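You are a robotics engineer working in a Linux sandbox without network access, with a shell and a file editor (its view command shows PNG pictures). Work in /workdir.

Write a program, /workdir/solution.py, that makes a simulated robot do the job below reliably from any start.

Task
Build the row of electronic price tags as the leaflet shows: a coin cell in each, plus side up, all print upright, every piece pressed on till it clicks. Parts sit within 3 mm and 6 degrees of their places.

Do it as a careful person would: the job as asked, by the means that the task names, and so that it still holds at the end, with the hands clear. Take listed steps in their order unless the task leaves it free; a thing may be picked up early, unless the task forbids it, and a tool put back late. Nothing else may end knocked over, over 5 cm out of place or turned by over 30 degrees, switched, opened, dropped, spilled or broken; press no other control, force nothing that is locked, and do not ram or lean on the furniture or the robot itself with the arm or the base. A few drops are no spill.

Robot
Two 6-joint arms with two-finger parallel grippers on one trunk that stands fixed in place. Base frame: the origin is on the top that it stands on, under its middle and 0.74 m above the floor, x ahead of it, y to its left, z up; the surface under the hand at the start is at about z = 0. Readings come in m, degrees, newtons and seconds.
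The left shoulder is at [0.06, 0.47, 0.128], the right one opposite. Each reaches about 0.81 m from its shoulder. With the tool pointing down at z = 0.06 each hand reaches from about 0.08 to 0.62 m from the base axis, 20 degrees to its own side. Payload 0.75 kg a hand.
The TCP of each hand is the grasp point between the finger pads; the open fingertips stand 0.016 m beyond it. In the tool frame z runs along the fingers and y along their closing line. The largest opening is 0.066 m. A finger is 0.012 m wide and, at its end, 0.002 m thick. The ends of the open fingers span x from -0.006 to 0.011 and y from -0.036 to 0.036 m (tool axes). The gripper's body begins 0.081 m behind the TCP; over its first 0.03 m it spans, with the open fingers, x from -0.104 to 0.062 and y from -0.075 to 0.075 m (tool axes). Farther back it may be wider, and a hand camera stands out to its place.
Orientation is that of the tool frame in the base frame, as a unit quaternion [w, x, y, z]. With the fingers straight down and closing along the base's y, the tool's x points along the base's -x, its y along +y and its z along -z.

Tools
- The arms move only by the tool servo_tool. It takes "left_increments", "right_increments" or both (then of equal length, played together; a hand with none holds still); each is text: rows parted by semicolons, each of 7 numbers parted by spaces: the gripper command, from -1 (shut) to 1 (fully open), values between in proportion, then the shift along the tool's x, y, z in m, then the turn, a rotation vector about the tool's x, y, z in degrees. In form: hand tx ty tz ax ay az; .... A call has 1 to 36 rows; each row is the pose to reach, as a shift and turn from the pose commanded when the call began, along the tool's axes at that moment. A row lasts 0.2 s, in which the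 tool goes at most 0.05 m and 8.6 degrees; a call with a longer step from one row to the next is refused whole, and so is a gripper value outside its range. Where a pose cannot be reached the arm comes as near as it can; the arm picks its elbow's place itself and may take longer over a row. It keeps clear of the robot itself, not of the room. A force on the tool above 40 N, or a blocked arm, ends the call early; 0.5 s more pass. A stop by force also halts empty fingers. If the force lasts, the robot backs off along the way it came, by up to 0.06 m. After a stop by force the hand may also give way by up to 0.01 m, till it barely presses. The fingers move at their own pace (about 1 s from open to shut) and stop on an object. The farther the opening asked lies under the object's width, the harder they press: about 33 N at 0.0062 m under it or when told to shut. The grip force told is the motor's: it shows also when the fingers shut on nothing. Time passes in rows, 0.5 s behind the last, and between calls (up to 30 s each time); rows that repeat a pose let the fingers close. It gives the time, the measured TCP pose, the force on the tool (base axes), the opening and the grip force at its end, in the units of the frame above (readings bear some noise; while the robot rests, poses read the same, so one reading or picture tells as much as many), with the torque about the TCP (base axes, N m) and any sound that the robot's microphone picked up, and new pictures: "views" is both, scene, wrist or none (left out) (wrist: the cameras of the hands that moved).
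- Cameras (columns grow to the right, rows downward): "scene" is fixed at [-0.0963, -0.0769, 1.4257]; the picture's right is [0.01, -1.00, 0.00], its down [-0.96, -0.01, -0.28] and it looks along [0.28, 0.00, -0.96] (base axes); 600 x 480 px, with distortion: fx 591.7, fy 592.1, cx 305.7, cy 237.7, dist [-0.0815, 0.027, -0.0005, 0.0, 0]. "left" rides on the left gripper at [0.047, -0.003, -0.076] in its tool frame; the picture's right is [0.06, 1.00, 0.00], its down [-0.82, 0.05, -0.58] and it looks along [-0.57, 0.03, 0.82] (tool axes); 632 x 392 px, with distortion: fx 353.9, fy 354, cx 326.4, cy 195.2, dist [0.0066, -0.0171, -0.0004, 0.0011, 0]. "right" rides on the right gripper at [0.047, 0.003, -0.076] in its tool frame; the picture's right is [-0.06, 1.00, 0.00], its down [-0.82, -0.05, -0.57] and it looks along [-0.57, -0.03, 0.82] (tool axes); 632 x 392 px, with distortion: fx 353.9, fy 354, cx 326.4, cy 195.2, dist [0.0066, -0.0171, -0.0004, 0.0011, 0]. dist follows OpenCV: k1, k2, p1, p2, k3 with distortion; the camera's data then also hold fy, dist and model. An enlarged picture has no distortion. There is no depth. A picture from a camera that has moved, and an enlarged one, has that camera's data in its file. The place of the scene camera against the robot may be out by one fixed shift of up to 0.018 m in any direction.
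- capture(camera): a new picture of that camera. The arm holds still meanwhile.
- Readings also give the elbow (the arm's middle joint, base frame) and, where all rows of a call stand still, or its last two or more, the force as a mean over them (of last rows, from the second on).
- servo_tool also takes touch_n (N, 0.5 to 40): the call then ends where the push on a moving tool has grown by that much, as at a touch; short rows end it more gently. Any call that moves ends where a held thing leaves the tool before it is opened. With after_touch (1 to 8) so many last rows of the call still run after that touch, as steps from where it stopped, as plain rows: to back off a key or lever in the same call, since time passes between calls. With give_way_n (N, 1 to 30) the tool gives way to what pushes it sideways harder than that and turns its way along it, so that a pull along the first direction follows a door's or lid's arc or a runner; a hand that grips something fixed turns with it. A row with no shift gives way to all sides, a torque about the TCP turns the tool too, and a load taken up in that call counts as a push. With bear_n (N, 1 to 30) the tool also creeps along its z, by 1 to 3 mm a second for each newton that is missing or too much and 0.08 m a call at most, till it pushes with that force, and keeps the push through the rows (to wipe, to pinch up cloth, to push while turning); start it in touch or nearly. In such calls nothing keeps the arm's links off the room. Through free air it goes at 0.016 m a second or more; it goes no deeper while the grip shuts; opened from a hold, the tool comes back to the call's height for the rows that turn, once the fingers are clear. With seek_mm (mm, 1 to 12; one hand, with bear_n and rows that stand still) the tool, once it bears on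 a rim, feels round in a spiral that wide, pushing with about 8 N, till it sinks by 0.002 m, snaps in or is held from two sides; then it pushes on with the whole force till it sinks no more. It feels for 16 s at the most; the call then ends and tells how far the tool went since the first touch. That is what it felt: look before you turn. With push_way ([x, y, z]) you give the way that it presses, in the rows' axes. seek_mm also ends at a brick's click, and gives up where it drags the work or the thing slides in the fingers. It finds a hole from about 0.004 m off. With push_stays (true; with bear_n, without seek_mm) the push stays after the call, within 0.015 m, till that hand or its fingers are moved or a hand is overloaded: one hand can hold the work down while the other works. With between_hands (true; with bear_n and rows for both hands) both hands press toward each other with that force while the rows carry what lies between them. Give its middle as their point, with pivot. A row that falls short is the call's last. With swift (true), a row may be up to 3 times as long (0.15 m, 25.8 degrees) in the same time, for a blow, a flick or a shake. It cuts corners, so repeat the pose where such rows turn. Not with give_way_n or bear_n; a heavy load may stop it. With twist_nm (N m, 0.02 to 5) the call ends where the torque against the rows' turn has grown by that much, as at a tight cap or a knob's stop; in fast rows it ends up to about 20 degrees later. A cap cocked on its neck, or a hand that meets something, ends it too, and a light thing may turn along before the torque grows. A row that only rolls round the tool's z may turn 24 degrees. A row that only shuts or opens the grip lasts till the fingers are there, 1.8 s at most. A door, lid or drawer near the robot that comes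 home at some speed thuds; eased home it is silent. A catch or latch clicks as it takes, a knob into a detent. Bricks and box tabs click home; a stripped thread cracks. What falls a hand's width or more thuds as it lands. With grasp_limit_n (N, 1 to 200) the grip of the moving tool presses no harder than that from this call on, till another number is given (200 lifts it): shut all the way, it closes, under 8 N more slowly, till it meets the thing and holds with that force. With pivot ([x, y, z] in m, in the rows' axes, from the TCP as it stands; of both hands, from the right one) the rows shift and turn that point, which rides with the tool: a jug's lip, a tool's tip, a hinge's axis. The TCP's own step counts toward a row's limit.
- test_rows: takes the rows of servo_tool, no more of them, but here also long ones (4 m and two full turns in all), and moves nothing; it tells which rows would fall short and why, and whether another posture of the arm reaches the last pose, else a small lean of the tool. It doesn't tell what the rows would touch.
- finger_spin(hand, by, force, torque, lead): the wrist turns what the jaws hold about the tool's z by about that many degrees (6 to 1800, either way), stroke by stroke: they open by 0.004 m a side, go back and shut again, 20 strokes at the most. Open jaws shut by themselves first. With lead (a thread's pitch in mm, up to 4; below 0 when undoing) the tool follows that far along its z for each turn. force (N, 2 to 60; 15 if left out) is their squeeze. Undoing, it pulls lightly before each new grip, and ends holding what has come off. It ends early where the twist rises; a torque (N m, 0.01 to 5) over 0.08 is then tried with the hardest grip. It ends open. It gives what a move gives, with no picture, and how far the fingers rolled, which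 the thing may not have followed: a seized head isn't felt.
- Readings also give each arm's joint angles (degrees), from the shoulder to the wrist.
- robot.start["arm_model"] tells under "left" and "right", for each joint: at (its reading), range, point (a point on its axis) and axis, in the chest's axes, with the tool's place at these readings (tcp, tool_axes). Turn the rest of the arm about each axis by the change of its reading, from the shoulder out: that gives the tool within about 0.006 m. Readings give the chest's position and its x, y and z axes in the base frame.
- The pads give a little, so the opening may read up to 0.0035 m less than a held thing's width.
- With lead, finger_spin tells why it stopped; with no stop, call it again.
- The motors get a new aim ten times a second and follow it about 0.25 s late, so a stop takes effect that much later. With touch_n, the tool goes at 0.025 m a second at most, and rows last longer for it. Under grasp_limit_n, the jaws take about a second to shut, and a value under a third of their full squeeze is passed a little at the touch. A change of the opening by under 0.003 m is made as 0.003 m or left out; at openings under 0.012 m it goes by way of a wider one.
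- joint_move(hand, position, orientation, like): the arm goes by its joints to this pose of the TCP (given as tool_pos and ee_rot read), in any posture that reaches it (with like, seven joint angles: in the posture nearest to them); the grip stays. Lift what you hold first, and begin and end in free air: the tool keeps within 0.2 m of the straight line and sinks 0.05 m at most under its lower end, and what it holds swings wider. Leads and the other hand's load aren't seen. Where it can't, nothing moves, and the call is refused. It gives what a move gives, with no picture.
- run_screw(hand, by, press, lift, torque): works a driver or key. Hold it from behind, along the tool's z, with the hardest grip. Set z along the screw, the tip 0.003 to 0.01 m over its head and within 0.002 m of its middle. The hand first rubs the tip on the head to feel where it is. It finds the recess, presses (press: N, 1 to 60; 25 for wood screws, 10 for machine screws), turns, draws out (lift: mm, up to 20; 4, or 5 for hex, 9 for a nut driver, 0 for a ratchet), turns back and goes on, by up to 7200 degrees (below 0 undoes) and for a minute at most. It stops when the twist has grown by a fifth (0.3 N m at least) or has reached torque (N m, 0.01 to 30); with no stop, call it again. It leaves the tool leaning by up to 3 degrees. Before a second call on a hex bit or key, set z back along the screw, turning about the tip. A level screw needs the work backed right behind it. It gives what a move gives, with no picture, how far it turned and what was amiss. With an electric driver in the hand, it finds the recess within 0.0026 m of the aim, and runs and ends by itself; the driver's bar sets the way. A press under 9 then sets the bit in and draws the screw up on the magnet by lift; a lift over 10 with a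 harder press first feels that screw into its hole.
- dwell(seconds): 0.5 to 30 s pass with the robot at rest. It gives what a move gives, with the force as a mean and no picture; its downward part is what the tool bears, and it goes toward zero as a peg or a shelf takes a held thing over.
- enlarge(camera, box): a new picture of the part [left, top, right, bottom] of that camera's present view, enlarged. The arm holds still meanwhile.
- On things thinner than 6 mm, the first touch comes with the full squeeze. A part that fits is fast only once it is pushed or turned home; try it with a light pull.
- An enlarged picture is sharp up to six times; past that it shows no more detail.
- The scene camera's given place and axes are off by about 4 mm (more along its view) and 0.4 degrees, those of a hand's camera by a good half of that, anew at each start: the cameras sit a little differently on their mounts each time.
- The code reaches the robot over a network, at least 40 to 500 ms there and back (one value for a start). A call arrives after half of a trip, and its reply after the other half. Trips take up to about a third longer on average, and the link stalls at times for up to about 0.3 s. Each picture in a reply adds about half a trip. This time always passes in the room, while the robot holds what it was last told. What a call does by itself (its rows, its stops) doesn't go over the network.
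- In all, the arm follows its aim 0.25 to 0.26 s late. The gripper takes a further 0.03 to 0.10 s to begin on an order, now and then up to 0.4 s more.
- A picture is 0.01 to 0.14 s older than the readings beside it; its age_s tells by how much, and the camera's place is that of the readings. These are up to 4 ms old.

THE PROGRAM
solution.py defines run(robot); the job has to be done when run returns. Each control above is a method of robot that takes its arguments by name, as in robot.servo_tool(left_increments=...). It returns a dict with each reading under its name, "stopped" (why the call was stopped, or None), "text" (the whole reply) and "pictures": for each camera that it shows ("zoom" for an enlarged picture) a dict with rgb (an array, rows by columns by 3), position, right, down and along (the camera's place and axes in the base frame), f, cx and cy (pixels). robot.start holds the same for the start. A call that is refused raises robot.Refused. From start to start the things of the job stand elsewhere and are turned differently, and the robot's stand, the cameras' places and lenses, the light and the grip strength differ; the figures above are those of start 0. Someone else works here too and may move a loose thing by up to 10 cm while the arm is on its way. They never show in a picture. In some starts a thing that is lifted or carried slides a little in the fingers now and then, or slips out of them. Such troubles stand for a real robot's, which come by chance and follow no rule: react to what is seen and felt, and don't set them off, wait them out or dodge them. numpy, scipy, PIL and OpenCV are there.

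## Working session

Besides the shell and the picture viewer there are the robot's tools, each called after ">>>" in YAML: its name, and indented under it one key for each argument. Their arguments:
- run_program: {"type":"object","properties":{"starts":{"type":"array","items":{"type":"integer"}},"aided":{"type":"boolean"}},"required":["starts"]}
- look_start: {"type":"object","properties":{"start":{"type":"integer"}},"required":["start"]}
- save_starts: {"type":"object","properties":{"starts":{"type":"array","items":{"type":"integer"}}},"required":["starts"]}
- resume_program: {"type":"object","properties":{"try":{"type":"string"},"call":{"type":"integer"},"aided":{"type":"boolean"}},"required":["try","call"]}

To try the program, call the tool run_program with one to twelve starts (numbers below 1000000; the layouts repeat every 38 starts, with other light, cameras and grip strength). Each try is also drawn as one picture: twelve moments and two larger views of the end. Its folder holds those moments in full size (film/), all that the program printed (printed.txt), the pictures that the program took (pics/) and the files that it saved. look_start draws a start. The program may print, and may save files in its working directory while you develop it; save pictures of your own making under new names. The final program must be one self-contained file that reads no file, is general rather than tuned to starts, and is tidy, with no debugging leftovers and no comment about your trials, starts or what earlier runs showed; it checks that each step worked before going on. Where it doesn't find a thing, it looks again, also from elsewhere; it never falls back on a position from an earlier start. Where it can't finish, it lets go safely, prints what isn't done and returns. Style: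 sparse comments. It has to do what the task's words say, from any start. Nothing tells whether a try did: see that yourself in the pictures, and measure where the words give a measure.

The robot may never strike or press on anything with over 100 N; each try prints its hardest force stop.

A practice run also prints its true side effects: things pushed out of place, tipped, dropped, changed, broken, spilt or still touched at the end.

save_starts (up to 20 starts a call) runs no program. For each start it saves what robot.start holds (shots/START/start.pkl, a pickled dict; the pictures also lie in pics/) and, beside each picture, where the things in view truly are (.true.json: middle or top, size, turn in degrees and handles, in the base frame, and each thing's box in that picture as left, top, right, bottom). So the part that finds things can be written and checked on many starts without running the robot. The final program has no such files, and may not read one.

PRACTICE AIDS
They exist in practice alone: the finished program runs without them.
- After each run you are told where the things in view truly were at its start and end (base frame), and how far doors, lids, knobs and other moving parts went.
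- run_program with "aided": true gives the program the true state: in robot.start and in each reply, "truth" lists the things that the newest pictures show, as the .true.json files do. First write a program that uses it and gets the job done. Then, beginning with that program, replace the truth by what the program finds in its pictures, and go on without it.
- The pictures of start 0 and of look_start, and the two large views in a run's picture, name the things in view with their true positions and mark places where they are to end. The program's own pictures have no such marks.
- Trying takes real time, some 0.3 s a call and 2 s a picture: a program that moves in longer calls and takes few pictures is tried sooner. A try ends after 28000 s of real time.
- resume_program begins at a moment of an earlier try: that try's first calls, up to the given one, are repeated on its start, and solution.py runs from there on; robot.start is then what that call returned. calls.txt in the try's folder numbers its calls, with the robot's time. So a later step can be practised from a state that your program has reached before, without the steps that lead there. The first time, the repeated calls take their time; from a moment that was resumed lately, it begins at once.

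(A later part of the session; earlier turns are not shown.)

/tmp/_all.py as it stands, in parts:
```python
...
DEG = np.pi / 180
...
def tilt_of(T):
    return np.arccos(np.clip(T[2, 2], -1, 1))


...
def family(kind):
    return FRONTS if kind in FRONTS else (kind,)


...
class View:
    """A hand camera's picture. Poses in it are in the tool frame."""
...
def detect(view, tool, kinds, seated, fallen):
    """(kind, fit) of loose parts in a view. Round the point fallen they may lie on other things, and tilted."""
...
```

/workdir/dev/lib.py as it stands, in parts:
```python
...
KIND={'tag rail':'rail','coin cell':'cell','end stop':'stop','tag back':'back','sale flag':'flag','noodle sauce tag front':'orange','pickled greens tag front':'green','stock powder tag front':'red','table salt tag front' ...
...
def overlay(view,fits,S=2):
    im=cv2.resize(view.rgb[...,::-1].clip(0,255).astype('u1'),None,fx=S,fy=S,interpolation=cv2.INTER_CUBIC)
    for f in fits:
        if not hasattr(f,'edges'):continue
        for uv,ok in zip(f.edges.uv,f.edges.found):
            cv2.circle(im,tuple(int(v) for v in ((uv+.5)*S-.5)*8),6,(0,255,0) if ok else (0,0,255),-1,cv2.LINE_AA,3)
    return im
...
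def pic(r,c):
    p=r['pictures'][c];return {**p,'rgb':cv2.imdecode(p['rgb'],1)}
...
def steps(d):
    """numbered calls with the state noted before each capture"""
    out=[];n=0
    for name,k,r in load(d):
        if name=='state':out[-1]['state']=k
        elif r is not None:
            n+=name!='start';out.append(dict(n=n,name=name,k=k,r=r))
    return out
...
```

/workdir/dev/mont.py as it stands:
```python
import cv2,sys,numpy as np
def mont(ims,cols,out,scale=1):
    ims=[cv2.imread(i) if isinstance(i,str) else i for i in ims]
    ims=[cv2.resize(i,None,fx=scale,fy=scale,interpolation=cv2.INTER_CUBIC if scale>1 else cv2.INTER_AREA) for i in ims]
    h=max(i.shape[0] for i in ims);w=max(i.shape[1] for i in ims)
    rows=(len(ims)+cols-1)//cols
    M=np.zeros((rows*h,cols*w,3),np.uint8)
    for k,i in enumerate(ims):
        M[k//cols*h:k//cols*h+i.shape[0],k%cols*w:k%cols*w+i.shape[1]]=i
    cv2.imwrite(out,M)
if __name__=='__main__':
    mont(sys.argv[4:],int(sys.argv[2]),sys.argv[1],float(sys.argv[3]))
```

```bash
cd /workdir; cat src/d_belief.py src/e_arm.py src/f_room.py
```

```text
# ---------------------------------------------------------------- what is known of the things and the arms

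class Belief:
    """One Kalman filter over the arms' own errors and the poses of all things."""

    def __init__(self):
        self.P, self.members = np.zeros((0, 0)), []

    def add(self, member, cov):
        member.index = np.arange(len(self.P), len(self.P) + len(cov))
        self.P = linalg.block_diag(self.P, cov)
        self.members.append(member)

    def rows(self, *blocks):
        H = np.zeros((6, len(self.P)))
        for index, block in blocks:
            H[:, index] += block
        return H

    def spread(self, H):
        return H @ self.P @ H.T

    def assign(self, index, H, noise):
        """The errors at index become H times all errors, plus noise."""
        cross = H @ self.P
        self.P[index], self.P[:, index] = cross, cross.T
        self.P[np.ix_(index, index)] = cross @ H.T + noise

    def loosen(self, index, noise):
        self.P[np.ix_(index, index)] += noise

    def surprise(self, H, residual, noise):
        return residual @ np.linalg.solve(self.spread(H) + noise, residual)

    def update(self, H, residual, noise):
        cross = self.P @ H.T
        gain = np.linalg.solve(H @ cross + noise, cross.T).T
        self.P -= gain @ cross.T
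        self.P = (self.P + self.P.T) / 2
        step = gain @ residual
        for member in self.members:
            member.correct(step[member.index])


class Thing:
    """T is in the base frame, or in the frame of its carrier: an arm's tool or another thing."""

    def __init__(self, belief, kind, T, cov, carrier=None):
        self.belief, self.kind, self.shape, self.T, self.carrier = belief, kind, SHAPES[kind], T, carrier
        self.merit, self.upright, self.hues, self.shifts = 0.0, 0.1, np.zeros(len(FRONTS)), 0
        belief.add(self, cov)

    def correct(self, step):
        self.T = self.T @ twist(step)

    @property
    def pose(self):
        return self.T if self.carrier is None else self.carrier.pose @ self.T

    def turn_round(self):
        self.T, self.upright = self.T @ HALF_TURN, -self.upright
        self.belief.assign(self.index, self.belief.rows((self.index, adjoint(HALF_TURN))), 0)

    def recognise(self, view, G):
        """Adds a view's say on its colour and on which way up its print lies."""
        weight = min(1, 0.15 / norm(G[:3, 3] - view.mount[:3, 3]))
        if self.kind != "stop":
            self.upright += weight * uprightness(view, self.kind, G)
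        if self.kind in FRONTS:
            self.hues += weight * hue_errors(view, G)
            self.kind = FRONTS[self.hues.argmin()]
            self.shape = SHAPES[self.kind]

    def settle(self):
        if self.upright < 0:
            self.turn_round()

    def near(self, point, distance):
        return norm(np.maximum(np.abs(apply(inv(self.pose), point)) - self.shape.size / 2, 0)[:2]) < distance

    def slopes(self):
        H = self.belief.rows((self.index, np.eye(6)))
        return H if self.carrier is None else H + adjoint(inv(self.T)) @ self.carrier.slopes()

    def seen_from(self, other):
        G = inv(other.pose) @ self.pose
        return G, self.slopes() - adjoint(inv(G)) @ other.slopes()

    def hand_over(self, carrier, noise):
        self.T, H = (self.pose, self.slopes()) if carrier is None else self.seen_from(carrier)
        self.carrier = carrier
        self.belief.assign(self.index, H, noise)

    def centre(self):
        """The jaws hold a part midway between them."""
        H = self.T[1:2, :3] @ self.belief.rows((self.index, np.eye(6)))[:3]
        self.belief.update(H, -self.T[1:2, 3], (0.3 * MM) ** 2)

    def reset(self, T, cov):
        self.T = T
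        self.belief.assign(self.index, self.belief.rows(), cov)


# ---------------------------------------------------------------- the arms

OPEN = 0.066
PAD_END = 0.0015  # the pads touch this much sooner than the nominal fingertips


def grip_for(gap):
    return float(np.clip(2 * gap / OPEN - 1, -1, 1))


class Mishap(Exception):
    """A step went wrong, and the job may go on once the arm is free."""


class Linkage:
    LOW = np.array([-170, -100, 16, -170, -100, -172]) * DEG
    HIGH = np.array([170, 68, 175, 170, 123, 172]) * DEG

    def __init__(self, start, hand):
        model = start["arm_model"][hand]
        points = np.array(model["point"] + [model["tcp"]])[[1, 3, 5, 7]]
        links = np.diff(points, axis=0)
        self.shoulder = points[0] + start["chest position"]
        self.upper, self.fore, self.hand = norm(links, axis=1)
        self.crank = np.arctan2(np.cross(EZ, links[0]) @ model["axis"][1], links[0, 2]) - model["at"][1] * DEG

    def chain(self, q):
        """Tool pose, and a point and the direction of each joint's axis."""
        waist = rz(q[0])
        forearm = waist @ ry(q[1] + q[2])
        rolled = forearm @ rz(q[3])
        R = rolled @ ry(q[4]) @ rz(q[5])
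        elbow = self.shoulder + waist @ ry(q[1] + self.crank)[:, 2] * self.upper
        wrist = elbow + forearm[:, 2] * self.fore
        return (pose(wrist + R[:, 2] * self.hand, R), np.array([self.shoulder] * 2 + [elbow] + [wrist] * 3),
                np.array([EZ, waist[:, 1], waist[:, 1], forearm[:, 2], rolled[:, 1], R[:, 2]]))

    def forward(self, q):
        return self.chain(q)[0]

    def jacobian(self, q):
        """Motion of the tool in its own axes for each joint."""
        T, points, axes = self.chain(q)
        return np.c_[np.cross(axes, T[:3, 3] - points) @ T[:3, :3], axes @ T[:3, :3]].T

    def inverse(self, T):
        w = T[:3, 3] - T[:3, 2] * self.hand - self.shoulder
        d, a, b = norm(w), self.upper, self.fore
        bend = np.arccos(np.clip((d * d - a * a - b * b) / (2 * a * b), -1, 1))
        lift = np.arctan2(np.hypot(w[0], w[1]), w[2]) - np.arctan2(b * np.sin(bend), a + b * np.cos(bend))
        waist = np.arctan2(w[1], w[0])
        W = (rz(waist) @ ry(lift + bend)).T @ T[:3, :3]
        return np.array([waist, lift - self.crank, bend + self.crank, np.arctan2(W[1, 2], W[0, 2]),
                         np.arccos(np.clip(W[2, 2], -1, 1)), np.arctan2(W[2, 1], -W[2, 0])])

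    def sweep(self, q0, q1):
        """Joint rows between two postures, with the TCP on an arc round the shoulder."""
        ends = [self.forward(q)[:3, 3] - self.shoulder for q in (q0, q1)]
        a, b = (np.array([np.arctan2(p[1], p[0]), np.hypot(p[0], p[1]), p[2]]) for p in ends)
        turn = norm(self.jacobian((q0 + q1) / 2)[3:] @ (q1 - q0))
        count = int(max(norm((b - a) * (max(a[1], b[1]), 1, 1)) / 0.036, turn / (7 * DEG))) + 1
        rows = []
        for t in np.linspace(0, 1, count + 1)[1:]:
            T, (turn, reach, height) = self.forward(q0 + (q1 - q0) * t), a + (b - a) * t
            T[:3, 3] = self.shoulder + rz(turn) @ (reach, 0, height)
            rows.append(self.inverse(T))
        return rows


class Arm:
    """Its errors are fixed joint offsets, play that changes as it moves, and the camera's seat."""
    OFFSET = np.array([1.0, 0.8, 0.8, 2.0, 1.5, 3.0]) * DEG
    PLAY = np.array([0.2, 0.2, 0.25, 0.3, 0.3, 0.3]) * DEG
    FRICTION = np.array([0.27, 0.7, 0.35, 0.12, 0.15, 0.22]) * DEG
    STIFFNESS = np.array([43, 265, 227, 14, 37, 10.0])

    def __init__(self, robot, hand, belief):
        self.robot, self.hand, self.belief = robot, hand, belief
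        self.side = 1 if hand == "left" else -1
        self.link = Linkage(robot.start, hand)
        self.offsets, self.play, self.q = np.zeros(6), np.zeros(6), None
        self.held, self.held_width, self.touching, self.astray = None, 0.0, False, True
        self.clicks = self.touches = 0
        picture = robot.start["pictures"][hand]
        axes = Rotation.from_matrix(np.c_[picture["right"], picture["down"], picture["along"]]).as_matrix()
        self.mount = pose(-EZ * PAD_END) @ inv(self.read_pose(robot.start)) @ pose(picture["position"], axes)
        seat = adjoint(self.mount) @ spread(1.7, 2.5, 0.2, 0.2) @ adjoint(self.mount).T
        belief.add(self, linalg.block_diag(np.diag(self.OFFSET ** 2), np.diag(self.PLAY ** 2), seat))
        self.note(robot.start)
        self.aim, self.grip = self.q, 1.0
        self.lag = np.array([self.FRICTION, -self.FRICTION]) + np.array([0, 0.2, 0.55, 0, -0.1, 0]) * DEG

    def correct(self, step):
        self.offsets, self.play = self.offsets + step[:6], self.play + step[6:12]
        self.mount = twist(step[12:]) @ self.mount

    @property
    def error(self):
        return self.offsets + self.play

    @property
    def pose(self):
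        return self.link.forward(self.q + self.error)

    def slopes(self):
        J = self.link.jacobian(self.q + self.error)
        return self.belief.rows((self.index[:6], J), (self.index[6:12], J))

    def read_pose(self, reply):
        turn = Rotation.from_quat(np.roll(reply[self.hand + "_ee_rot"], -1))
        return pose(reply[self.hand + "_tool_pos"], turn.as_matrix())

    def note(self, reply):
        q = self.link.inverse(self.read_pose(reply))
        if self.q is not None:
            moved = np.abs(q - self.q)
            keep = np.exp(-(moved + 0.05 * moved.sum()) / (12 * DEG))
            self.play = self.play * keep
            index = self.index[6:12]
            self.belief.assign(index, self.belief.rows((index, np.diag(keep))), np.diag(self.PLAY ** 2 * (1 - keep ** 2)))
        self.q, self.reply, self.gap = q, reply, reply[self.hand + "_finger_gap"]
        self.listen(reply)

    def listen(self, reply):
        heard = " ".join(line for line in reply["text"].splitlines() if line.startswith("heard"))
        self.clicks += ("snap" in heard or "click" in heard) - ("pop" in heard)

    @property
    def slipped(self):
        return self.held is not None and self.gap < self.held_width * 0.7

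    def sync(self, lift):
        """Rises a little by a move after which the commanded pose is known; a stretched arm also draws in."""
        here = self.link.forward(self.q)
        inward = (self.link.shoulder - here[:3, 3]) * (1, 1, 0)
        goals = [pose(inward * share + EZ * lift) @ here for share in np.linspace(0, 0.1, 11)]
        T = next((T for T in goals if self.link.inverse(T)[2] > 25 * DEG), goals[-1])
        turn = np.roll(Rotation.from_matrix(T[:3, :3]).as_quat(), 1)
        self.note(self.robot.joint_move(hand=self.hand, position=T[:3, 3].tolist(), orientation=turn.tolist(),
                                        like=list(self.reply[self.hand + "_joint angles"])))
        self.aim, self.astray, self.touching = self.link.inverse(T), False, False

    def rows_for(self, aims):
        start = self.link.forward(self.aim)
        rows = [np.r_[self.grip, offset(start, self.link.forward(q)) / np.repeat([1, DEG], 3)] for q in aims]
        return {self.hand + "_increments": ";".join(" ".join(f"{v:.6f}" for v in row) for row in rows)}

    def servo(self, aims, grip=None, **options):
        """Plays rows of commanded joint angles; False if it was stopped."""
        self.grip = self.grip if grip is None else grip
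        for first in range(0, len(aims), 36):
            chunk = aims[first:first + 36]
            self.note(self.robot.servo_tool(**self.rows_for(chunk), **options))
            self.aim = self.q if self.reply["stopped"] else chunk[-1]
            if self.slipped or "out of reach" in self.reply["text"] or self.reply["stopped"] and not self.touching:
                self.astray = True
                raise Mishap("the part slipped" if self.slipped else "the arm was held up")
            if self.reply["stopped"]:
                return False
        return True

    def aim_for(self, q, way=0):
        """The command that brings the joints to q against weight and friction, moving that way."""
        reach = norm((self.link.chain(q)[1][3] - self.link.shoulder)[:2])
        return q - self.lag.mean(0) + way * (self.lag[0] - self.lag[1]) / 2 - np.eye(6)[1] * 1.9 * DEG * reach

    def follow(self, path, grip=None):
        """Moves along rows of joint readings."""
        aims, slack, way, before = [], self.q, np.zeros(6), self.q
        for q in path:
            slack = np.clip(slack, q - 0.1 * DEG, q + 0.1 * DEG)
            way = (q - slack) / (0.1 * DEG)
            aims.append(self.aim_for(q, way))
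        if not self.servo(self.subdivided(aims + [aims[-1], self.aim_for(path[-1])]), grip):
            return False
        miss = np.clip(self.q - path[-1], -0.7 * DEG, 0.7 * DEG)
        if not self.touching:
            self.lag += 0.3 * miss * np.array([way < -0.9, way > 0.9]) * (np.abs(self.q - before) > 0.05 * DEG)
        return True

    def push(self, q, force):
        """Leans on what lies under the tool with about this force (base axes), from the posture q."""
        torque = self.link.jacobian(q)[:3].T @ (self.link.forward(q)[:3, :3].T @ force)
        aim = self.aim_for(q, np.clip(torque, -1, 1)) + torque / self.STIFFNESS
        return self.servo(self.subdivided(list(np.linspace(self.aim, aim, 6)[1:]) + [aim] * 3))

    def set_gap(self, gap):
        return self.servo([self.aim], grip=grip_for(gap))

    def subdivided(self, aims):
        rows, last = [], self.aim
        for q in aims:
            step = offset(self.link.forward(last), self.link.forward(q))
            count = int(max(norm(step[:3]) / 0.045, norm(step[3:]) / (8 * DEG))) + 1
            rows += list(np.linspace(last, q, count + 1)[1:])
            last = q
        return rows

    def joints_for(self, T):
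        return self.link.inverse(T) - self.error

    def straight(self, T, step=0.02, **options):
        start = self.pose
        change = offset(start, T)
        count = int(max(norm(change[:3]) / step, norm(change[3:]) / (5 * DEG))) + 1
        return self.follow([self.joints_for(start @ twist(change * t)) for t in np.linspace(0, 1, count + 1)[1:]], **options)

    def view(self):
        reply = self.robot.capture(camera=self.hand)
        self.listen(reply)
        return View(reply["pictures"][self.hand], self.mount, self.gap)


# ---------------------------------------------------------------- keeping clear of the room

MAP_STEP = 0.003
MAP_X, MAP_Y = np.arange(-0.15, 0.72, MAP_STEP), np.arange(-0.75, 0.75, MAP_STEP)
BOARD_TOP, BOARD_SLOPE = 0.265, np.tan(18 * DEG)
# Balls round the gripper: centre in the tool frame, and radius.
GRIPPER = np.array([(x, y, z, r) for z in (-0.09, -0.12) for x, y, r in (
    (-0.094, 0.02, 0.01), (-0.094, -0.02, 0.01), (-0.06, 0, 0.025), (0.052, 0.02, 0.012), (0.052, -0.02, 0.012),
    (0, 0.06, 0.02), (0, -0.06, 0.02))] + [(0.005, y, -0.02, 0.01) for y in (-0.045, 0.045)] + [(0, 0, -0.16, 0.045)])
# The same for the robot's own guard, which keeps the gripper off the arm's base.
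HULL = np.array([(x, side * y, z, r) for side in (1, -1) for x, y, z, r in (
    (1, 36, -30, 10), (17, 54, -70, 0), (-81, 31, -115, 1), (-95, 30, -154, 2), (45, 3, -83, 4), (44, 33, -118, 3),
    (-4, 46, -87, 18), (-12, 0, -151, 30))]) * MM


def cells_of(P):
    index = np.rint((P[..., :2] - (MAP_X[0], MAP_Y[0])) / MAP_STEP).astype(int)
    return np.clip(index[..., 0], 0, len(MAP_X) - 1), np.clip(index[..., 1], 0, len(MAP_Y) - 1)


def paint(mask, thing, value):
    cv2.fillConvexPoly(mask.view(np.uint8), np.int32(cells_of(apply(thing.pose, thing.shape.corners)))[::-1].T.copy(), value)


class Room:
    """Boards that lean back behind the work, side walls, the mast and the arms' bases."""

    def __init__(self, shoulders):
        self.shoulders = shoulders
        self.front = np.full(len(MAP_Y), 0.36)
        self.sides = [shoulders[1][1] - 0.15, shoulders[0][1] + 0.15]
        self.bare = np.zeros((len(MAP_X), len(MAP_Y)), bool)

    def learn(self, wood, things):
        """The room reaches as far as the table's top and the things on it were seen."""
        labels = ndimage.label(ndimage.binary_opening(wood, iterations=2))[0]
        self.bare = labels == np.bincount(labels.ravel(), minlength=2)[1:].argmax() + 1
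        table = self.bare.copy()
        for thing in things:
            paint(table, thing, 1)
        far = ndimage.maximum_filter1d((table * MAP_X[:, None]).max(0), 7)
        self.front = np.maximum(ndimage.minimum_filter1d(far, 21), 0.36)
        wide = MAP_Y[table.sum(0) > 20]
        self.sides = [np.min(wide - 0.01, initial=-0.6), np.max(wide + 0.01, initial=0.6)]

    def clearance(self, arm, q):
        T, points, _ = arm.link.chain(q)
        shoulder, elbow, wrist = points[[0, 2, 3]]
        corner = shoulder + rz(q[0]) @ ry(q[1])[:, 2] * arm.link.upper * np.cos(arm.link.crank)
        x, y, z = np.vstack([apply(T, GRIPPER[:, :3]), wrist, (2 * wrist + elbow) / 3, corner]).T
        radius = np.r_[GRIPPER[:, 3], 0.045, 0.04, 0.04]
        board = np.maximum((np.interp(y, MAP_Y, self.front) + z * BOARD_SLOPE - x) * 0.95, z - BOARD_TOP)
        room = np.min([board, y - self.sides[0], self.sides[1] - y, np.hypot(x, y) - 0.025], axis=0) - radius
        hull = apply(T, HULL[:, :3])
        out = norm(hull[:, :2] - shoulder[:2], axis=1)
        base = (np.minimum(np.maximum(out - 0.127, hull[:, 2] - 0.086), out - 0.06) - HULL[:, 3]).min() - 0.007
        return min(room.min(), 1.5 * base, 4 * base, (z - radius)[:14].min() - 0.015)

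    def ease(self, arm, T):
        """How well the tool can work at T: 0 at best, below -3 not at all."""
        q = arm.link.inverse(T)
        margin = np.minimum(q - arm.link.LOW, arm.link.HIGH - q).min()
        if margin < 7 * DEG or abs(q[3]) > 80 * DEG or abs(q[0]) > 120 * DEG:
            return -9.0
        return -max(0, 1 - self.clearance(arm, q) / 0.03) * 2 - max(0, 1 - (q[2] / DEG - 23) / 22)

    def route(self, arm, goal):
        """Joint rows to the goal, by way of points nearer the base where the direct sweep is tight."""
        link, start, best = arm.link, arm.q + arm.error, None

        def drawn(q, by):
            T = link.forward(q)
            out = (T[:3, 3] - link.shoulder) * (1, 1, 0)
            T[:3, 3] += out * (np.clip(0.31, norm(out) - by, norm(out) + by) / norm(out) - 1)
            return link.inverse(T)

        enough = min(0.025, self.clearance(arm, start) - 0.002, self.clearance(arm, goal) - 0.002)
        for first, last in ((0, 0), (0.05, 0), (0, 0.05), (0.06, 0.06), (0.12, 0.03), (0.03, 0.12), (0.12, 0.12), (0.3, 0.3)):
            vias = [start] + [drawn(q, by) for q, by in ((start, first), (goal, last)) if by] + [goal]
            rows = [q for a, b in zip(vias, vias[1:]) for q in link.sweep(a, b)]
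            room = min(self.clearance(arm, q) for q in rows)
            if best is None or room > best[0] + 0.002:
                best = room, rows
            if room > enough:
                break
        return [q - arm.error for q in best[1]]
```

```bash
cd /workdir/dev; cat log.py rec.py fault2.py lib.py sub.py; cat pw.py pz.py | head -80
```

```text
KIND={'tag rail':'rail','coin cell':'cell','end stop':'stop','tag back':'back','sale flag':'flag','noodle sauce tag front':'orange','pickled greens tag front':'green','stock powder tag front':'red','table salt tag front':'black','cell stand':'stand'}
def trueT(t): return flat(t['centre'][0],t['centre'][1],t['foot_top_z'][0],t['yaw']*DEG)
np.set_printoptions(suppress=True,linewidth=200)
LOG=open('log.txt','w');CALLS=[0,0,0];LAST=[]
def trace(*a):
    if str(a[0]).startswith("     try") and a[4]<.75:return
    a=[np.r_[x[:3]/MM,x[3:]/DEG].round(1) if isinstance(x,np.ndarray) and x.shape==(6,) else x for x in a]
    print('%4d %4.0f p%d'%tuple(CALLS),*a,file=LOG,flush=True)
def _near(tr,t):
    c=[x for x in tr if KIND.get(x['name'])==t.kind]
    return min(c,key=lambda x:norm(np.array(x['centre'])-t.pose[:3,3])) if c else None
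def TRUTH(arm,thing,base,seat):
    tr=LAST;a,b=_near(tr,thing),_near(tr,base)
    if not(a and b):return ''
    B=trueT(b)
    if abs(wrap(yaw_of(B)-yaw_of(base.pose)))>2:B=B@HALF_TURN
    d=apply(inv(B@seat),[*a['centre'][:2],a['foot_top_z'][0]])/MM
    return 'true %.1f %.1f %.0f yaw %.0f tilt %d'%(*d,wrap((a['yaw']*DEG-yaw_of(B@seat))*2)/2/DEG,a['tilt'])


import pickle as _pk
class _Rec:
    def __init__(s,robot):
        s._r=robot;s.start=robot.start;s.Refused=robot.Refused;s._n=0;s._f=None;s._put('start',{},robot.start)
    def _put(s,name,k,r):
        r=dict(r);CALLS[0]+=name!='start';CALLS[1]=r.get('time_s',CALLS[1])
        if r.get('pictures'):
            CALLS[2]+=name!='start'
            r['pictures']={c:{**p,'rgb':cv2.imencode('.jpg',p['rgb'],[cv2.IMWRITE_JPEG_QUALITY,97,cv2.IMWRITE_JPEG_SAMPLING_FACTOR,cv2.IMWRITE_JPEG_SAMPLING_FACTOR_444])[1]} for c,p in r['pictures'].items()}
        s.note(name,k,r)
        if 'truth' in r:LAST[:]=r['truth']
        odd=[l for l in r.get('text','').splitlines() if not l.startswith(('left_','right_','chest','time','left joints','right joints','truth','stops so far'))]
        if name!='start' and(odd or r.get('stopped')) and(name!='capture' or 'heard' in r['text']):trace('!!',name,r.get('stopped'),' / '.join(odd)[:400])
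    def note(s,name,k,r=None):
        if s._f is None or s._f.tell()>30e6:
            s._f=open('rec%02d.pkl'%s._n,'wb');s._n+=1
        _pk.dump((name,k,r),s._f);s._f.flush()
    def __getattr__(s,name):
        def f(**k):
            r=getattr(s._r,name)(**k);s._put(name,k,r);return r
        return f
_view=Arm.view
def _v(a):
    v=_view(a);NOTE('state',dict(hand=a.hand,pose=a.pose,mount=a.mount,gap=a.gap,things=[(m.kind,m.pose,m.carrier is a,False,id(m)) for m in a.belief.members if isinstance(m,Thing)]));return v
Arm.view=_v
_run=run
def run(robot):
    global NOTE
    r=_Rec(robot);NOTE=r.note
    _run(r)


# dev only: lets go of carried parts now and then, to try the recovery
_FR=np.random.default_rng()
_follow=Arm.follow;_travel=Scene.travel;_DROPS=[0]
def _tr(s,arm,T):
    far=norm(arm.pose[:2,3]-T[:2,3])
    if arm.held is not None and far>0.08 and _DROPS[0]<7 and _FR.random()<(0.5 if arm.held.kind in('cell','stop','flag') else 0.25):
        _DROPS[0]+=1
        low=TRAVEL+0.02-arm.pose[2,3]
        if low>0.01:arm.straight(raised(arm.pose,low))
        path=s.room.route(arm,arm.link.inverse(raised(T,max(0,TRAVEL+0.02-T[2,3]))))
        aims=arm.subdivided([arm.aim_for(q) for q in path])[:34];k=_FR.integers(0,max(1,min(len(aims),8)))
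        aims=(aims+aims[-1:]*2)[:k+3];rows=arm.rows_for(aims);key=list(rows)[0];r=rows[key].split(';');g=grip_for(arm.gap+.007)
        rows[key]=';'.join(r[:k]+['%f '%g+x.split(' ',1)[1] for x in r[k:]])
        trace('DROP',arm.held.kind)
        arm.note(arm.robot.servo_tool(**rows));arm.aim=arm.q if arm.reply['stopped'] else aims[-1]
        arm.astray=True;arm.gap=0.0;arm.grip=-1.0
        raise Mishap('the part slipped')
    _travel(s,arm,T)
Scene.travel=_tr
MAX_SETBACKS=30
_lose=Scene.search
def _ls(s,arm,kinds,point):
    _lose(s,arm,kinds,point)
    trace('AFTER',*['%s %s t%d'%(KIND[t['name']],np.round(t['centre'],3),t['tilt']) for t in LAST if KIND.get(t['name']) in kinds and norm(np.array(t['centre'])-point)<.15])
Scene.search=_ls
import glob,pickle,sys,time,os
_src=''.join(open(f).read() for f in sorted(glob.glob('/workdir/src/[a-y]_*.py')))
open('/tmp/_all.py','w').write(_src)
exec(compile(_src,'/tmp/_all.py','exec'))
from mont import mont
np.set_printoptions(suppress=True,precision=2,linewidth=200)
def qR(q): return Rotation.from_quat([q[1],q[2],q[3],q[0]]).as_matrix()
def toolT(r,h): return pose(r[h+'_tool_pos'],qR(r[h+'_ee_rot']))
def camT(p): return pose(p['position'],Rotation.from_matrix(np.c_[p['right'],p['down'],p['along']]).as_matrix())
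KIND={'tag rail':'rail','coin cell':'cell','end stop':'stop','tag back':'back','sale flag':'flag','noodle sauce tag front':'orange','pickled greens tag front':'green','stock powder tag front':'red','table salt tag front':'black','cell stand':'stand'}
def trueT(t): return flat(t['centre'][0],t['centre'][1],t['centre'][2]-t['size'][2]/2,t['yaw']*DEG)
def overlay(view,fits,S=2):
    im=cv2.resize(view.rgb[...,::-1].clip(0,255).astype('u1'),None,fx=S,fy=S,interpolation=cv2.INTER_CUBIC)
    for f in fits:
        if not hasattr(f,'edges'):continue
        for uv,ok in zip(f.edges.uv,f.edges.found):
            cv2.circle(im,tuple(int(v) for v in ((uv+.5)*S-.5)*8),6,(0,255,0) if ok else (0,0,255),-1,cv2.LINE_AA,3)
    return im
def show(x): return np.r_[x[:3]/MM,x[3:]/DEG]
def load(d):
    out=[]
    for f in sorted(glob.glob(d+'/rec*.pkl')):
        with open(f,'rb') as fh:
            while True:
                try: out.append(pickle.load(fh))
                except EOFError: break
    return out
def pic(r,c):
    p=r['pictures'][c];return {**p,'rgb':cv2.imdecode(p['rgb'],1)}
def rundir(n): return glob.glob('/workdir/runs/%03d_*'%n)[0]
def views(d):
    out=[]
    for n,k,r in load(d):
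        if r and "left_tool_pos" in r:last=r
        if r and n!="start":
            for h in('left','right'):
                if h in r.get('pictures',{}):
                    p=pic(r,h);Tt=toolT(last,h);v=View(p,inv(Tt)@camT(p),last[h+"_finger_gap"]);v.last=last;v.T=Tt;v.hand=h;v.r=r;out.append(v)
    return out
def aims(d,h):
    L=load(d);k=Linkage(L[0][2],h);cur=toolT(L[0][2],h);q0=k.inverse(cur)
    for n,kw,r in L:
        if n=='joint_move' and kw['hand']==h: cur=pose(kw['position'],qR(kw['orientation']));q0=k.inverse(toolT(r,h))
        if n=='servo_tool' and h+'_increments' in kw:
            rows=np.array([[float(x) for x in row.split()] for row in kw[h+'_increments'].split(';')])
            a0=k.inverse(cur);cur=cur@twist(rows[-1,1:]*np.repeat([1,DEG],3));q=k.inverse(toolT(r,h))
            yield dict(a0=a0,a=k.inverse(cur),q0=q0,q=q,rows=rows,kw=kw,r=r)
            q0=q
            if r['stopped']:cur=toolT(r,h)
def steps(d):
    """numbered calls with the state noted before each capture"""
    out=[];n=0
    for name,k,r in load(d):
        if name=='state':out[-1]['state']=k
        elif r is not None:
            n+=name!='start';out.append(dict(n=n,name=name,k=k,r=r))
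    return out
def draw(s,edges=True,S=1):
    st=s['state'];v=View(pic(s['r'],st['hand']),st['mount'],st['gap'])
    im=cv2.resize(v.rgb[...,::-1].astype('u1'),None,fx=S,fy=S,interpolation=cv2.INTER_CUBIC)
    for kind,T,held,cov,_ in st['things'] if edges else():
        G=inv(st['pose'])@T;e=visible_edges(v,SHAPES[kind],G)
        for uv in v.project(apply(G,e[0]))[::2]:cv2.circle(im,tuple(int(x) for x in ((uv+.5)*S-.5)*8),5,(255,0,255) if held else (255,255,0),-1,cv2.LINE_AA,3)
    cv2.putText(im,str(s['n']),(5,im.shape[0]-8),0,.7,(255,255,255),2);return im
def truths(d):
    tr=[]
    for n,k,r in load(d):
        for t in (r or {}).get('truth',[]):
            if KIND.get(t['name']) and all(o['name']!=t['name'] or norm(np.subtract(t['centre'],o['centre']))>.01 for o in tr):tr.append(t)
    return tr
def sub(p,*pairs):
    if isinstance(pairs[0],str):pairs=list(zip(pairs[::2],pairs[1::2]))
    p='/workdir/src/'+p;s=open(p).read()
    for a,b in pairs:
        assert s.count(a)==1,(p,a,s.count(a))
        s=s.replace(a,b)
    open(p,'w').write(s)
def cut(p,a,b,new):
    p='/workdir/src/'+p;s=open(p).read();i=s.index(a);j=s.index(b,i) if b else len(s)
    open(p,'w').write(s[:i]+new+s[j:])
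"""whole views: pw.py DIR:n ... (r = raw)"""
from lib import *
ims=[];C={}
for a in sys.argv[1:]:
    d,n=a.split(':');raw=n.endswith('r');n=int(n.rstrip('r'))
    if d not in C:C[d]={s['n']:s for s in steps('/workdir/runs/'+d)}
    S=C[d]
    while 'state' not in S[n]:n+=1
    im=draw(S[n],not raw);cv2.putText(im,d,(65,im.shape[0]-8),0,.6,(255,255,255),2);ims.append(im)
mont(ims,3,'/workdir/dev/m.png',0.8)
"""zoomed views round the fingertips: pz.py DIR:n ... (r = raw)"""
from lib import *
ims=[];C={}
for a in sys.argv[1:]:
    d,n=a.split(':');raw=n.endswith('r');n=int(n.rstrip('r'))
    if d not in C:C[d]={s['n']:s for s in steps('/workdir/runs/'+d)}
    S=C[d]
    while 'state' not in S[n]:n+=1
    im=draw(S[n],not raw,2)[100:560,380:940].copy();cv2.putText(im,a,(5,450),0,.7,(255,255,255),2);ims.append(im)
mont(ims,3,'/workdir/dev/m.png',0.9)
```

```bash
cd /workdir; ls runs | tail -30; ls runs/029_start29 | head -20; ls -t dev/t*.py | head -8; cat dev/sm.py; df -h /workdir | tail -1
```

```text
026_start19
026_start20
026_start22
026_start3
026_start34
026_start7
027_start11
027_start12
027_start13
027_start19
027_start20
027_start22
028_start14
028_start15
028_start16
028_start17
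028_start18
028_start2
028_start21
028_start23
028_start4
028_start6
028_start8
028_start9
029_start25
029_start26
029_start27
029_start28
029_start29
029_start30
calls.txt
film
film.png
log.txt
pics
printed.txt
rec00.pkl
solution.py
dev/t45.py
dev/t44.py
dev/t43.py
dev/t42.py
dev/t41.py
dev/t40.py
dev/t39.py
dev/t38.py
"""compact digest of run logs: sm.py RUN_NUMBER|DIR..."""
import sys,re,glob,os
for a in sys.argv[1:]:
  for d in sorted(glob.glob('/workdir/runs/%03d_*'%int(a))) if a.isdigit() else ['/workdir/runs/'+a]:
    out=[];dn=0;pu=0;pk=0;felt=[]
    for l in open(d+'/log.txt'):
        w=l.split();n=w[0];t=' '.join(w[3:])
        if t.startswith('PLAN'):dn=pu=pk=0;n0=n
        elif t.startswith('pick miss'):pk+=1
        elif t.startswith('down'):dn+=1
        elif t.startswith('push'):pu+=1
        elif t.startswith('FELT'):felt.append(w[4][0]+w[5][0]+w[6])
        elif t.startswith("PUT") and w[4]=="cell":out.append("(%s)"%" ".join(w[-7:]).replace("yaw","y").replace("tilt","t"))
        elif t.startswith('SEATED'):out.append('%s:%s %d/%d/%d'%(n,w[4][:2],pk,dn,pu))
        elif t.startswith('RELAY'):out.append('R')
        elif t.startswith(('MISHAP','LOSE')) or t.startswith('located') and int(n)>40:out.append('\n  %s %s'%(n,t.replace('MISHAP ','M ').replace("a part wasn't where it had been seen",'notthere')[:60]))
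        elif t.startswith('!!') and ('stopped' in t or re.search('heard: (?!snap)',t) or 'reach' in t):out.append('\n  %s %s'%(n,re.sub(r'servo_tool |stopped in |the force on the tool passed its limit','',t)[:60]))
    print(os.path.basename(d),n,'calls:',' '.join(out))
    if os.environ.get('F'):print('  felt',*felt)
/dev/vda        252G  9.1G   73G  12% /
```

```bash
cd /workdir/dev; python3 pw.py 029_start29:138r 029_start30:180r 029_start27:334r 029_start27:340r 029_start27:345r 028_start23:250r 028_start23:255r 028_start23:258r 028_start23:262r; for d in 029_start29 029_start30 029_start27; do grep -E "AFTER|DROP|LOSE|MISHAP" ../runs/$d/log.txt | cut -c1-200 | head -30; echo; done
```

```text
 131  311 p45 DROP back
 132  314 p45 MISHAP the part slipped
 135  316 p46 LOSE back [ 0.322 -0.031  0.051]
 148  360 p50 AFTER back [0.391 0.007 0.013] t0 back [0.272 0.004 0.019] t27 back [0.391 0.085 0.013] t0
 159  386 p54 DROP back
 160  388 p54 MISHAP the part slipped
 163  390 p55 LOSE back [0.428 0.212 0.044]
 167  401 p56 AFTER back [0.391 0.085 0.013] t0 back [0.449 0.24  0.006] t0
 178  424 p60 DROP back
 179  426 p60 MISHAP the part slipped
 182  428 p61 LOSE back [0.439 0.219 0.046]
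 185  434 p62 AFTER back [0.391 0.085 0.013] t0 back [0.449 0.24  0.006] t0
 195  449 p66 DROP back
 196  452 p66 MISHAP the part slipped
 199  454 p67 LOSE back [0.193 0.032 0.05 ]
 209  479 p70 AFTER back [0.272 0.004 0.019] t27 back [0.29  0.079 0.009] t6
 219  498 p74 DROP back
 220  499 p74 MISHAP the part slipped
 223  502 p75 LOSE back [0.212 0.041 0.052]
 226  506 p76 AFTER back [0.272 0.004 0.019] t27 back [0.29  0.083 0.008] t6
 254  566 p85 LOSE cell [ 0.26  -0.013  0.013]
 260  578 p87 AFTER cell [0.285 0.033 0.016] t0 cell [ 0.26  -0.009  0.018] t27 cell [ 0.232 -0.054  0.016] t0 cell [ 0.206 -0.097  0.016] t0
 260  578 p87 MISHAP a part wasn't where it had been seen
 269  598 p90 LOSE cell [ 0.283 -0.006  0.017]
 280  627 p93 AFTER cell [0.286 0.035 0.016] t0 cell [ 0.26  -0.008  0.017] t25 cell [ 0.232 -0.054  0.016] t0 cell [ 0.206 -0.097  0.016] t0
 280  627 p93 MISHAP a grasp missed
 282  631 p94 MISHAP a part lies otherwise than it seemed
 306  669 p102 AFTER back [0.391 0.008 0.013] t0 back [0.271 0.007 0.018] t25 back [0.391 0.086 0.013] t0
 329  715 p110 LOSE back [ 0.159  0.    -0.001]
 332  719 p111 AFTER back [0.159 0.055 0.006] t0

  47  162 p19 DROP back
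  48  164 p19 MISHAP the part slipped
  51  166 p20 LOSE back [0.365 0.117 0.047]
  54  170 p21 AFTER back [0.401 0.216 0.006] t0 back [0.491 0.16  0.006] t0
 173  354 p59 DROP back
 174  357 p59 MISHAP the part slipped
 177  358 p60 LOSE back [0.194 0.002 0.046]
 189  390 p64 AFTER back [0.302 0.048 0.016] t20
 202  411 p69 DROP cell
 203  413 p69 MISHAP the part slipped
 206  415 p70 LOSE cell [ 0.221 -0.002  0.047]
 209  420 p71 AFTER cell [0.229 0.005 0.007] t23 cell [ 0.255 -0.034  0.016] t0 cell [ 0.259 -0.084  0.016] t0 cell [ 0.263 -0.134  0.016] t0
 240  486 p81 AFTER back [0.302 0.048 0.016] t20
 270  546 p91 AFTER back [0.302 0.048 0.016] t20
 284  571 p96 DROP cell
 285  574 p96 MISHAP the part slipped
 288  576 p97 LOSE cell [ 0.23  -0.053  0.044]
 291  580 p98 AFTER cell [ 0.177 -0.02   0.003] t0 cell [ 0.236 -0.047  0.008] t0 cell [ 0.259 -0.084  0.016] t0 cell [ 0.263 -0.134  0.016] t0
 304  596 p103 DROP cell
 305  598 p103 MISHAP the part slipped
 308  601 p104 LOSE cell [ 0.219 -0.068  0.049]
 320  624 p108 AFTER cell [ 0.177 -0.02   0.003] t0 cell [ 0.225 -0.058  0.012] t90 cell [ 0.259 -0.084  0.016] t0 cell [ 0.263 -0.134  0.016] t0

  56  171 p22 DROP back
  57  173 p22 MISHAP the part slipped
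  60  176 p23 LOSE back [ 0.278 -0.008  0.042]
  63  180 p24 AFTER back [ 0.228 -0.001  0.014] t15
 133  285 p46 DROP back
 134  286 p46 MISHAP the part slipped
 137  288 p47 LOSE back [0.329 0.194 0.05 ]
 140  296 p48 AFTER back [0.443 0.106 0.013] t0 back [0.299 0.243 0.006] t0
 331  582 p111 MISHAP the part slipped
 334  584 p112 LOSE cell [ 0.271 -0.076  0.017]
 347  605 p116 AFTER cell [ 0.391 -0.147  0.013] t0 cell [ 0.406 -0.071  0.013] t0 cell [ 0.265 -0.088  0.013] t29 cell [ 0.27  -0.125  0.016] t0
 391  674 p130 DROP cell
 392  676 p130 MISHAP the part slipped
 395  678 p131 LOSE cell [ 0.21  -0.001  0.054]
 407  700 p135 AFTER cell [ 0.265 -0.088  0.013] t29 cell [ 0.17  -0.013  0.003] t180
 435  747 p145 DROP stop
 436  750 p145 MISHAP the part slipped
 439  752 p146 LOSE stop [ 0.327 -0.251  0.046]
 442  756 p147 AFTER stop [ 0.311 -0.162  0.008] t0
 493  857 p163 AFTER cell [ 0.391 -0.147  0.013] t0 cell [ 0.406 -0.071  0.013] t0 cell [ 0.265 -0.088  0.013] t29
```

View /workdir/dev/m.png

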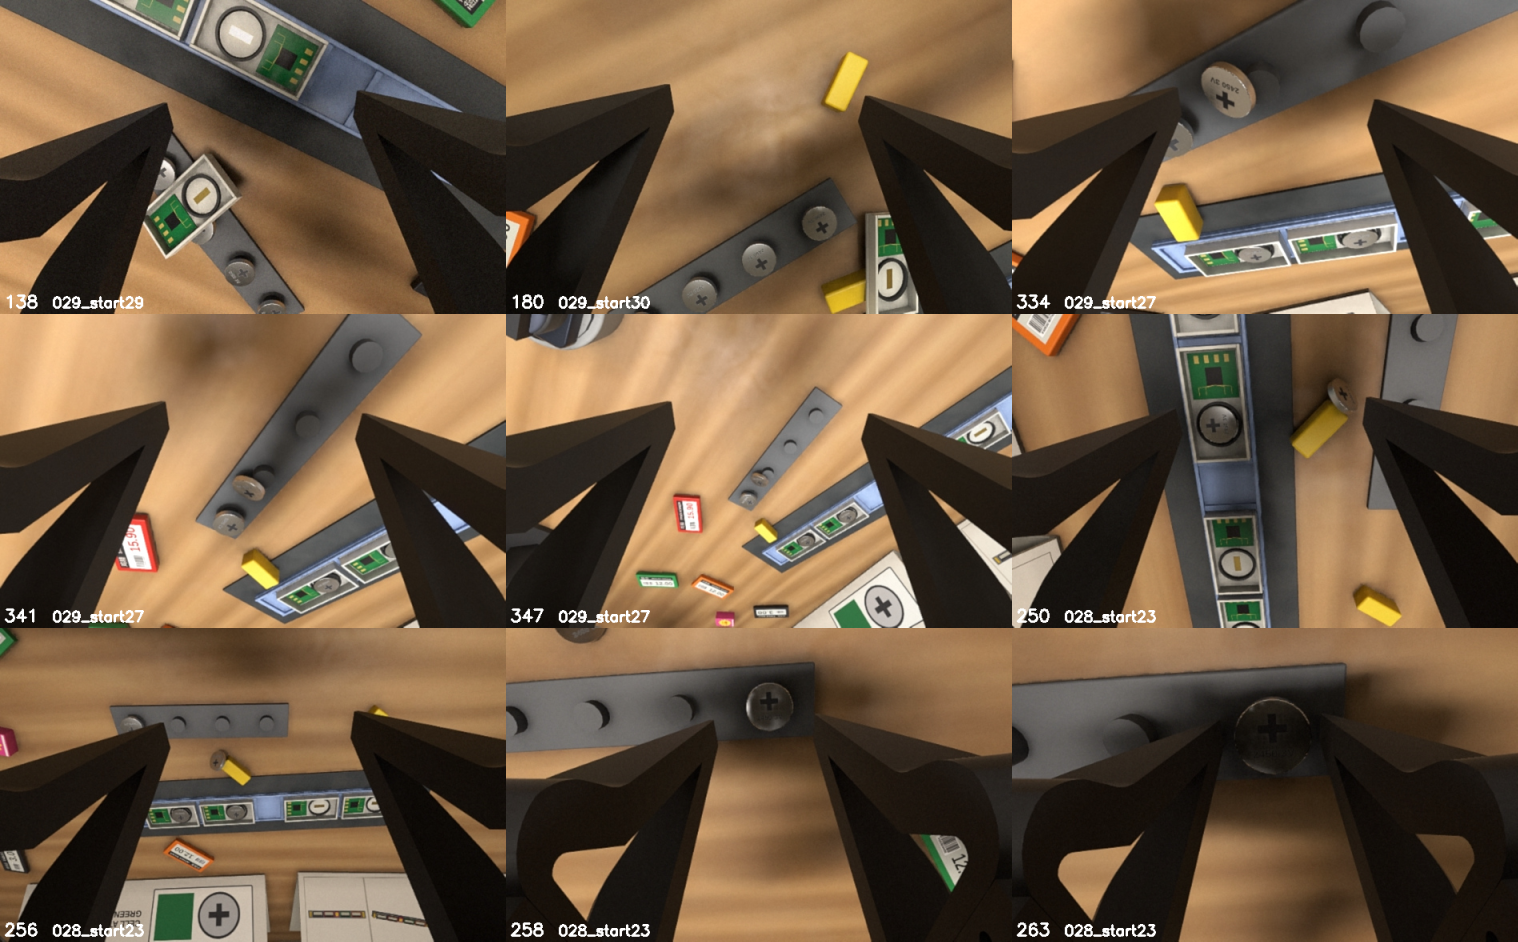

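```bash
cd /workdir/dev; cat > t46.py <<'E'
"""detect on views with a fallen point: t46.py DIR:n:kind:x:y ..."""
import lib
from lib import *
C={}
def tr(*a):
    if VERB:print(*a)
lib.trace=tr
VERB=os.environ.get('V')
ims=[]
for a in sys.argv[1:]:
    d,n,kind,x,y=a.split(':');n=int(n)
    if d not in C:C[d]={s['n']:s for s in steps('/workdir/runs/'+d)}
    S=C[d]
    while 'state' not in S[n]:n+=1
    s=S[n];st=s['state'];v=View(pic(s['r'],st['hand']),st['mount'],st['gap'])
    t=time.time();F=detect(v,st['pose'],family(kind),[],np.array([float(x),float(y),0]))
    print(d,n,'%.1fs'%(time.time()-t),'truth',[(np.round(t['centre'],3),t['tilt']) for t in s['r'].get('truth',[]) if KIND.get(t['name'])==kind and t['tilt']>3])
    for k,f in F:
        T=st['pose']@f.T;print('    ',k,T[:3,3].round(3),'tilt %.0f q %.2f merit %.2f'%(tilt_of(T)/DEG,f.quality,f.merit))
    im=overlay(v,[f for k,f in F],1);cv2.putText(im,d+':%d'%n,(5,380),0,.6,(255,255,255),2);ims.append(im)
mont(ims,3,'/workdir/dev/m.png',0.8)
E
grep -nE "LOSE|found|AFTER" ../runs/029_start27/log.txt | awk '$2>=330 && $2<=350' | cut -c1-150; grep -E "LOSE|found" ../runs/028_start23/log.txt | awk '$1>=240 && $1<=300' | cut -c1-150 | head -20;  grep -E "LOSE|found" ../runs/029_start29/log.txt | awk '$1>=130 && $1<=150' | cut -c1-150 | head -20
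python3 - <<'E'
from lib import *
for d,a,b in(('029_start27',334,348),('028_start23',244,257),('029_start29',135,149),('029_start30',177,190),('029_start30',308,321)):
    print(d,[s['n'] for s in steps('/workdir/runs/'+d) if 'state' in s and a<=s['n']<=b])
E
```

```text
454: 334  584 p112 LOSE cell [ 0.271 -0.076  0.017]
456: 338  590 p113    found cell [ 0.27  -0.131  0.009] 1.48 21.7 True
458: 341  595 p114    found cell [ 0.275 -0.132  0.007] 1.61 5.2 True
462: 344  600 p115    found cell [ 0.267 -0.131  0.009] 1.33 9.5 True
467: 347  605 p116    found cell [ 0.275 -0.135  0.005] 1.28 15.6 True
468: 347  605 p116 AFTER cell [ 0.391 -0.147  0.013] t0 cell [ 0.406 -0.071  0.013] t0 cell [ 0.265 -0.088  0.013] t29 cell [ 0.27  -0.125  0.016] t0
 247  517 p85 LOSE cell [ 0.366 -0.057  0.048]
 256  536 p88    found cell [ 0.385 -0.098  0.015] 1.21 inf True
 288  598 p100 LOSE cell [ 0.392 -0.098  0.01 ]
 135  316 p46 LOSE back [ 0.322 -0.031  0.051]
 138  324 p47    found back [ 0.271 -0.001  0.013] 1.65 inf True
 145  348 p49    found back [0.272 0.    0.009] 1.8 inf True
 148  360 p50    found back [0.27  0.004 0.011] 1.38 inf True
029_start27 [334, 338, 341, 344, 347]
028_start23 [247, 250, 253, 256]
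029_start29 [135, 138, 142, 145, 148]
029_start30 [177, 180, 183, 186, 189]
029_start30 [308, 311, 314, 317, 320]
```

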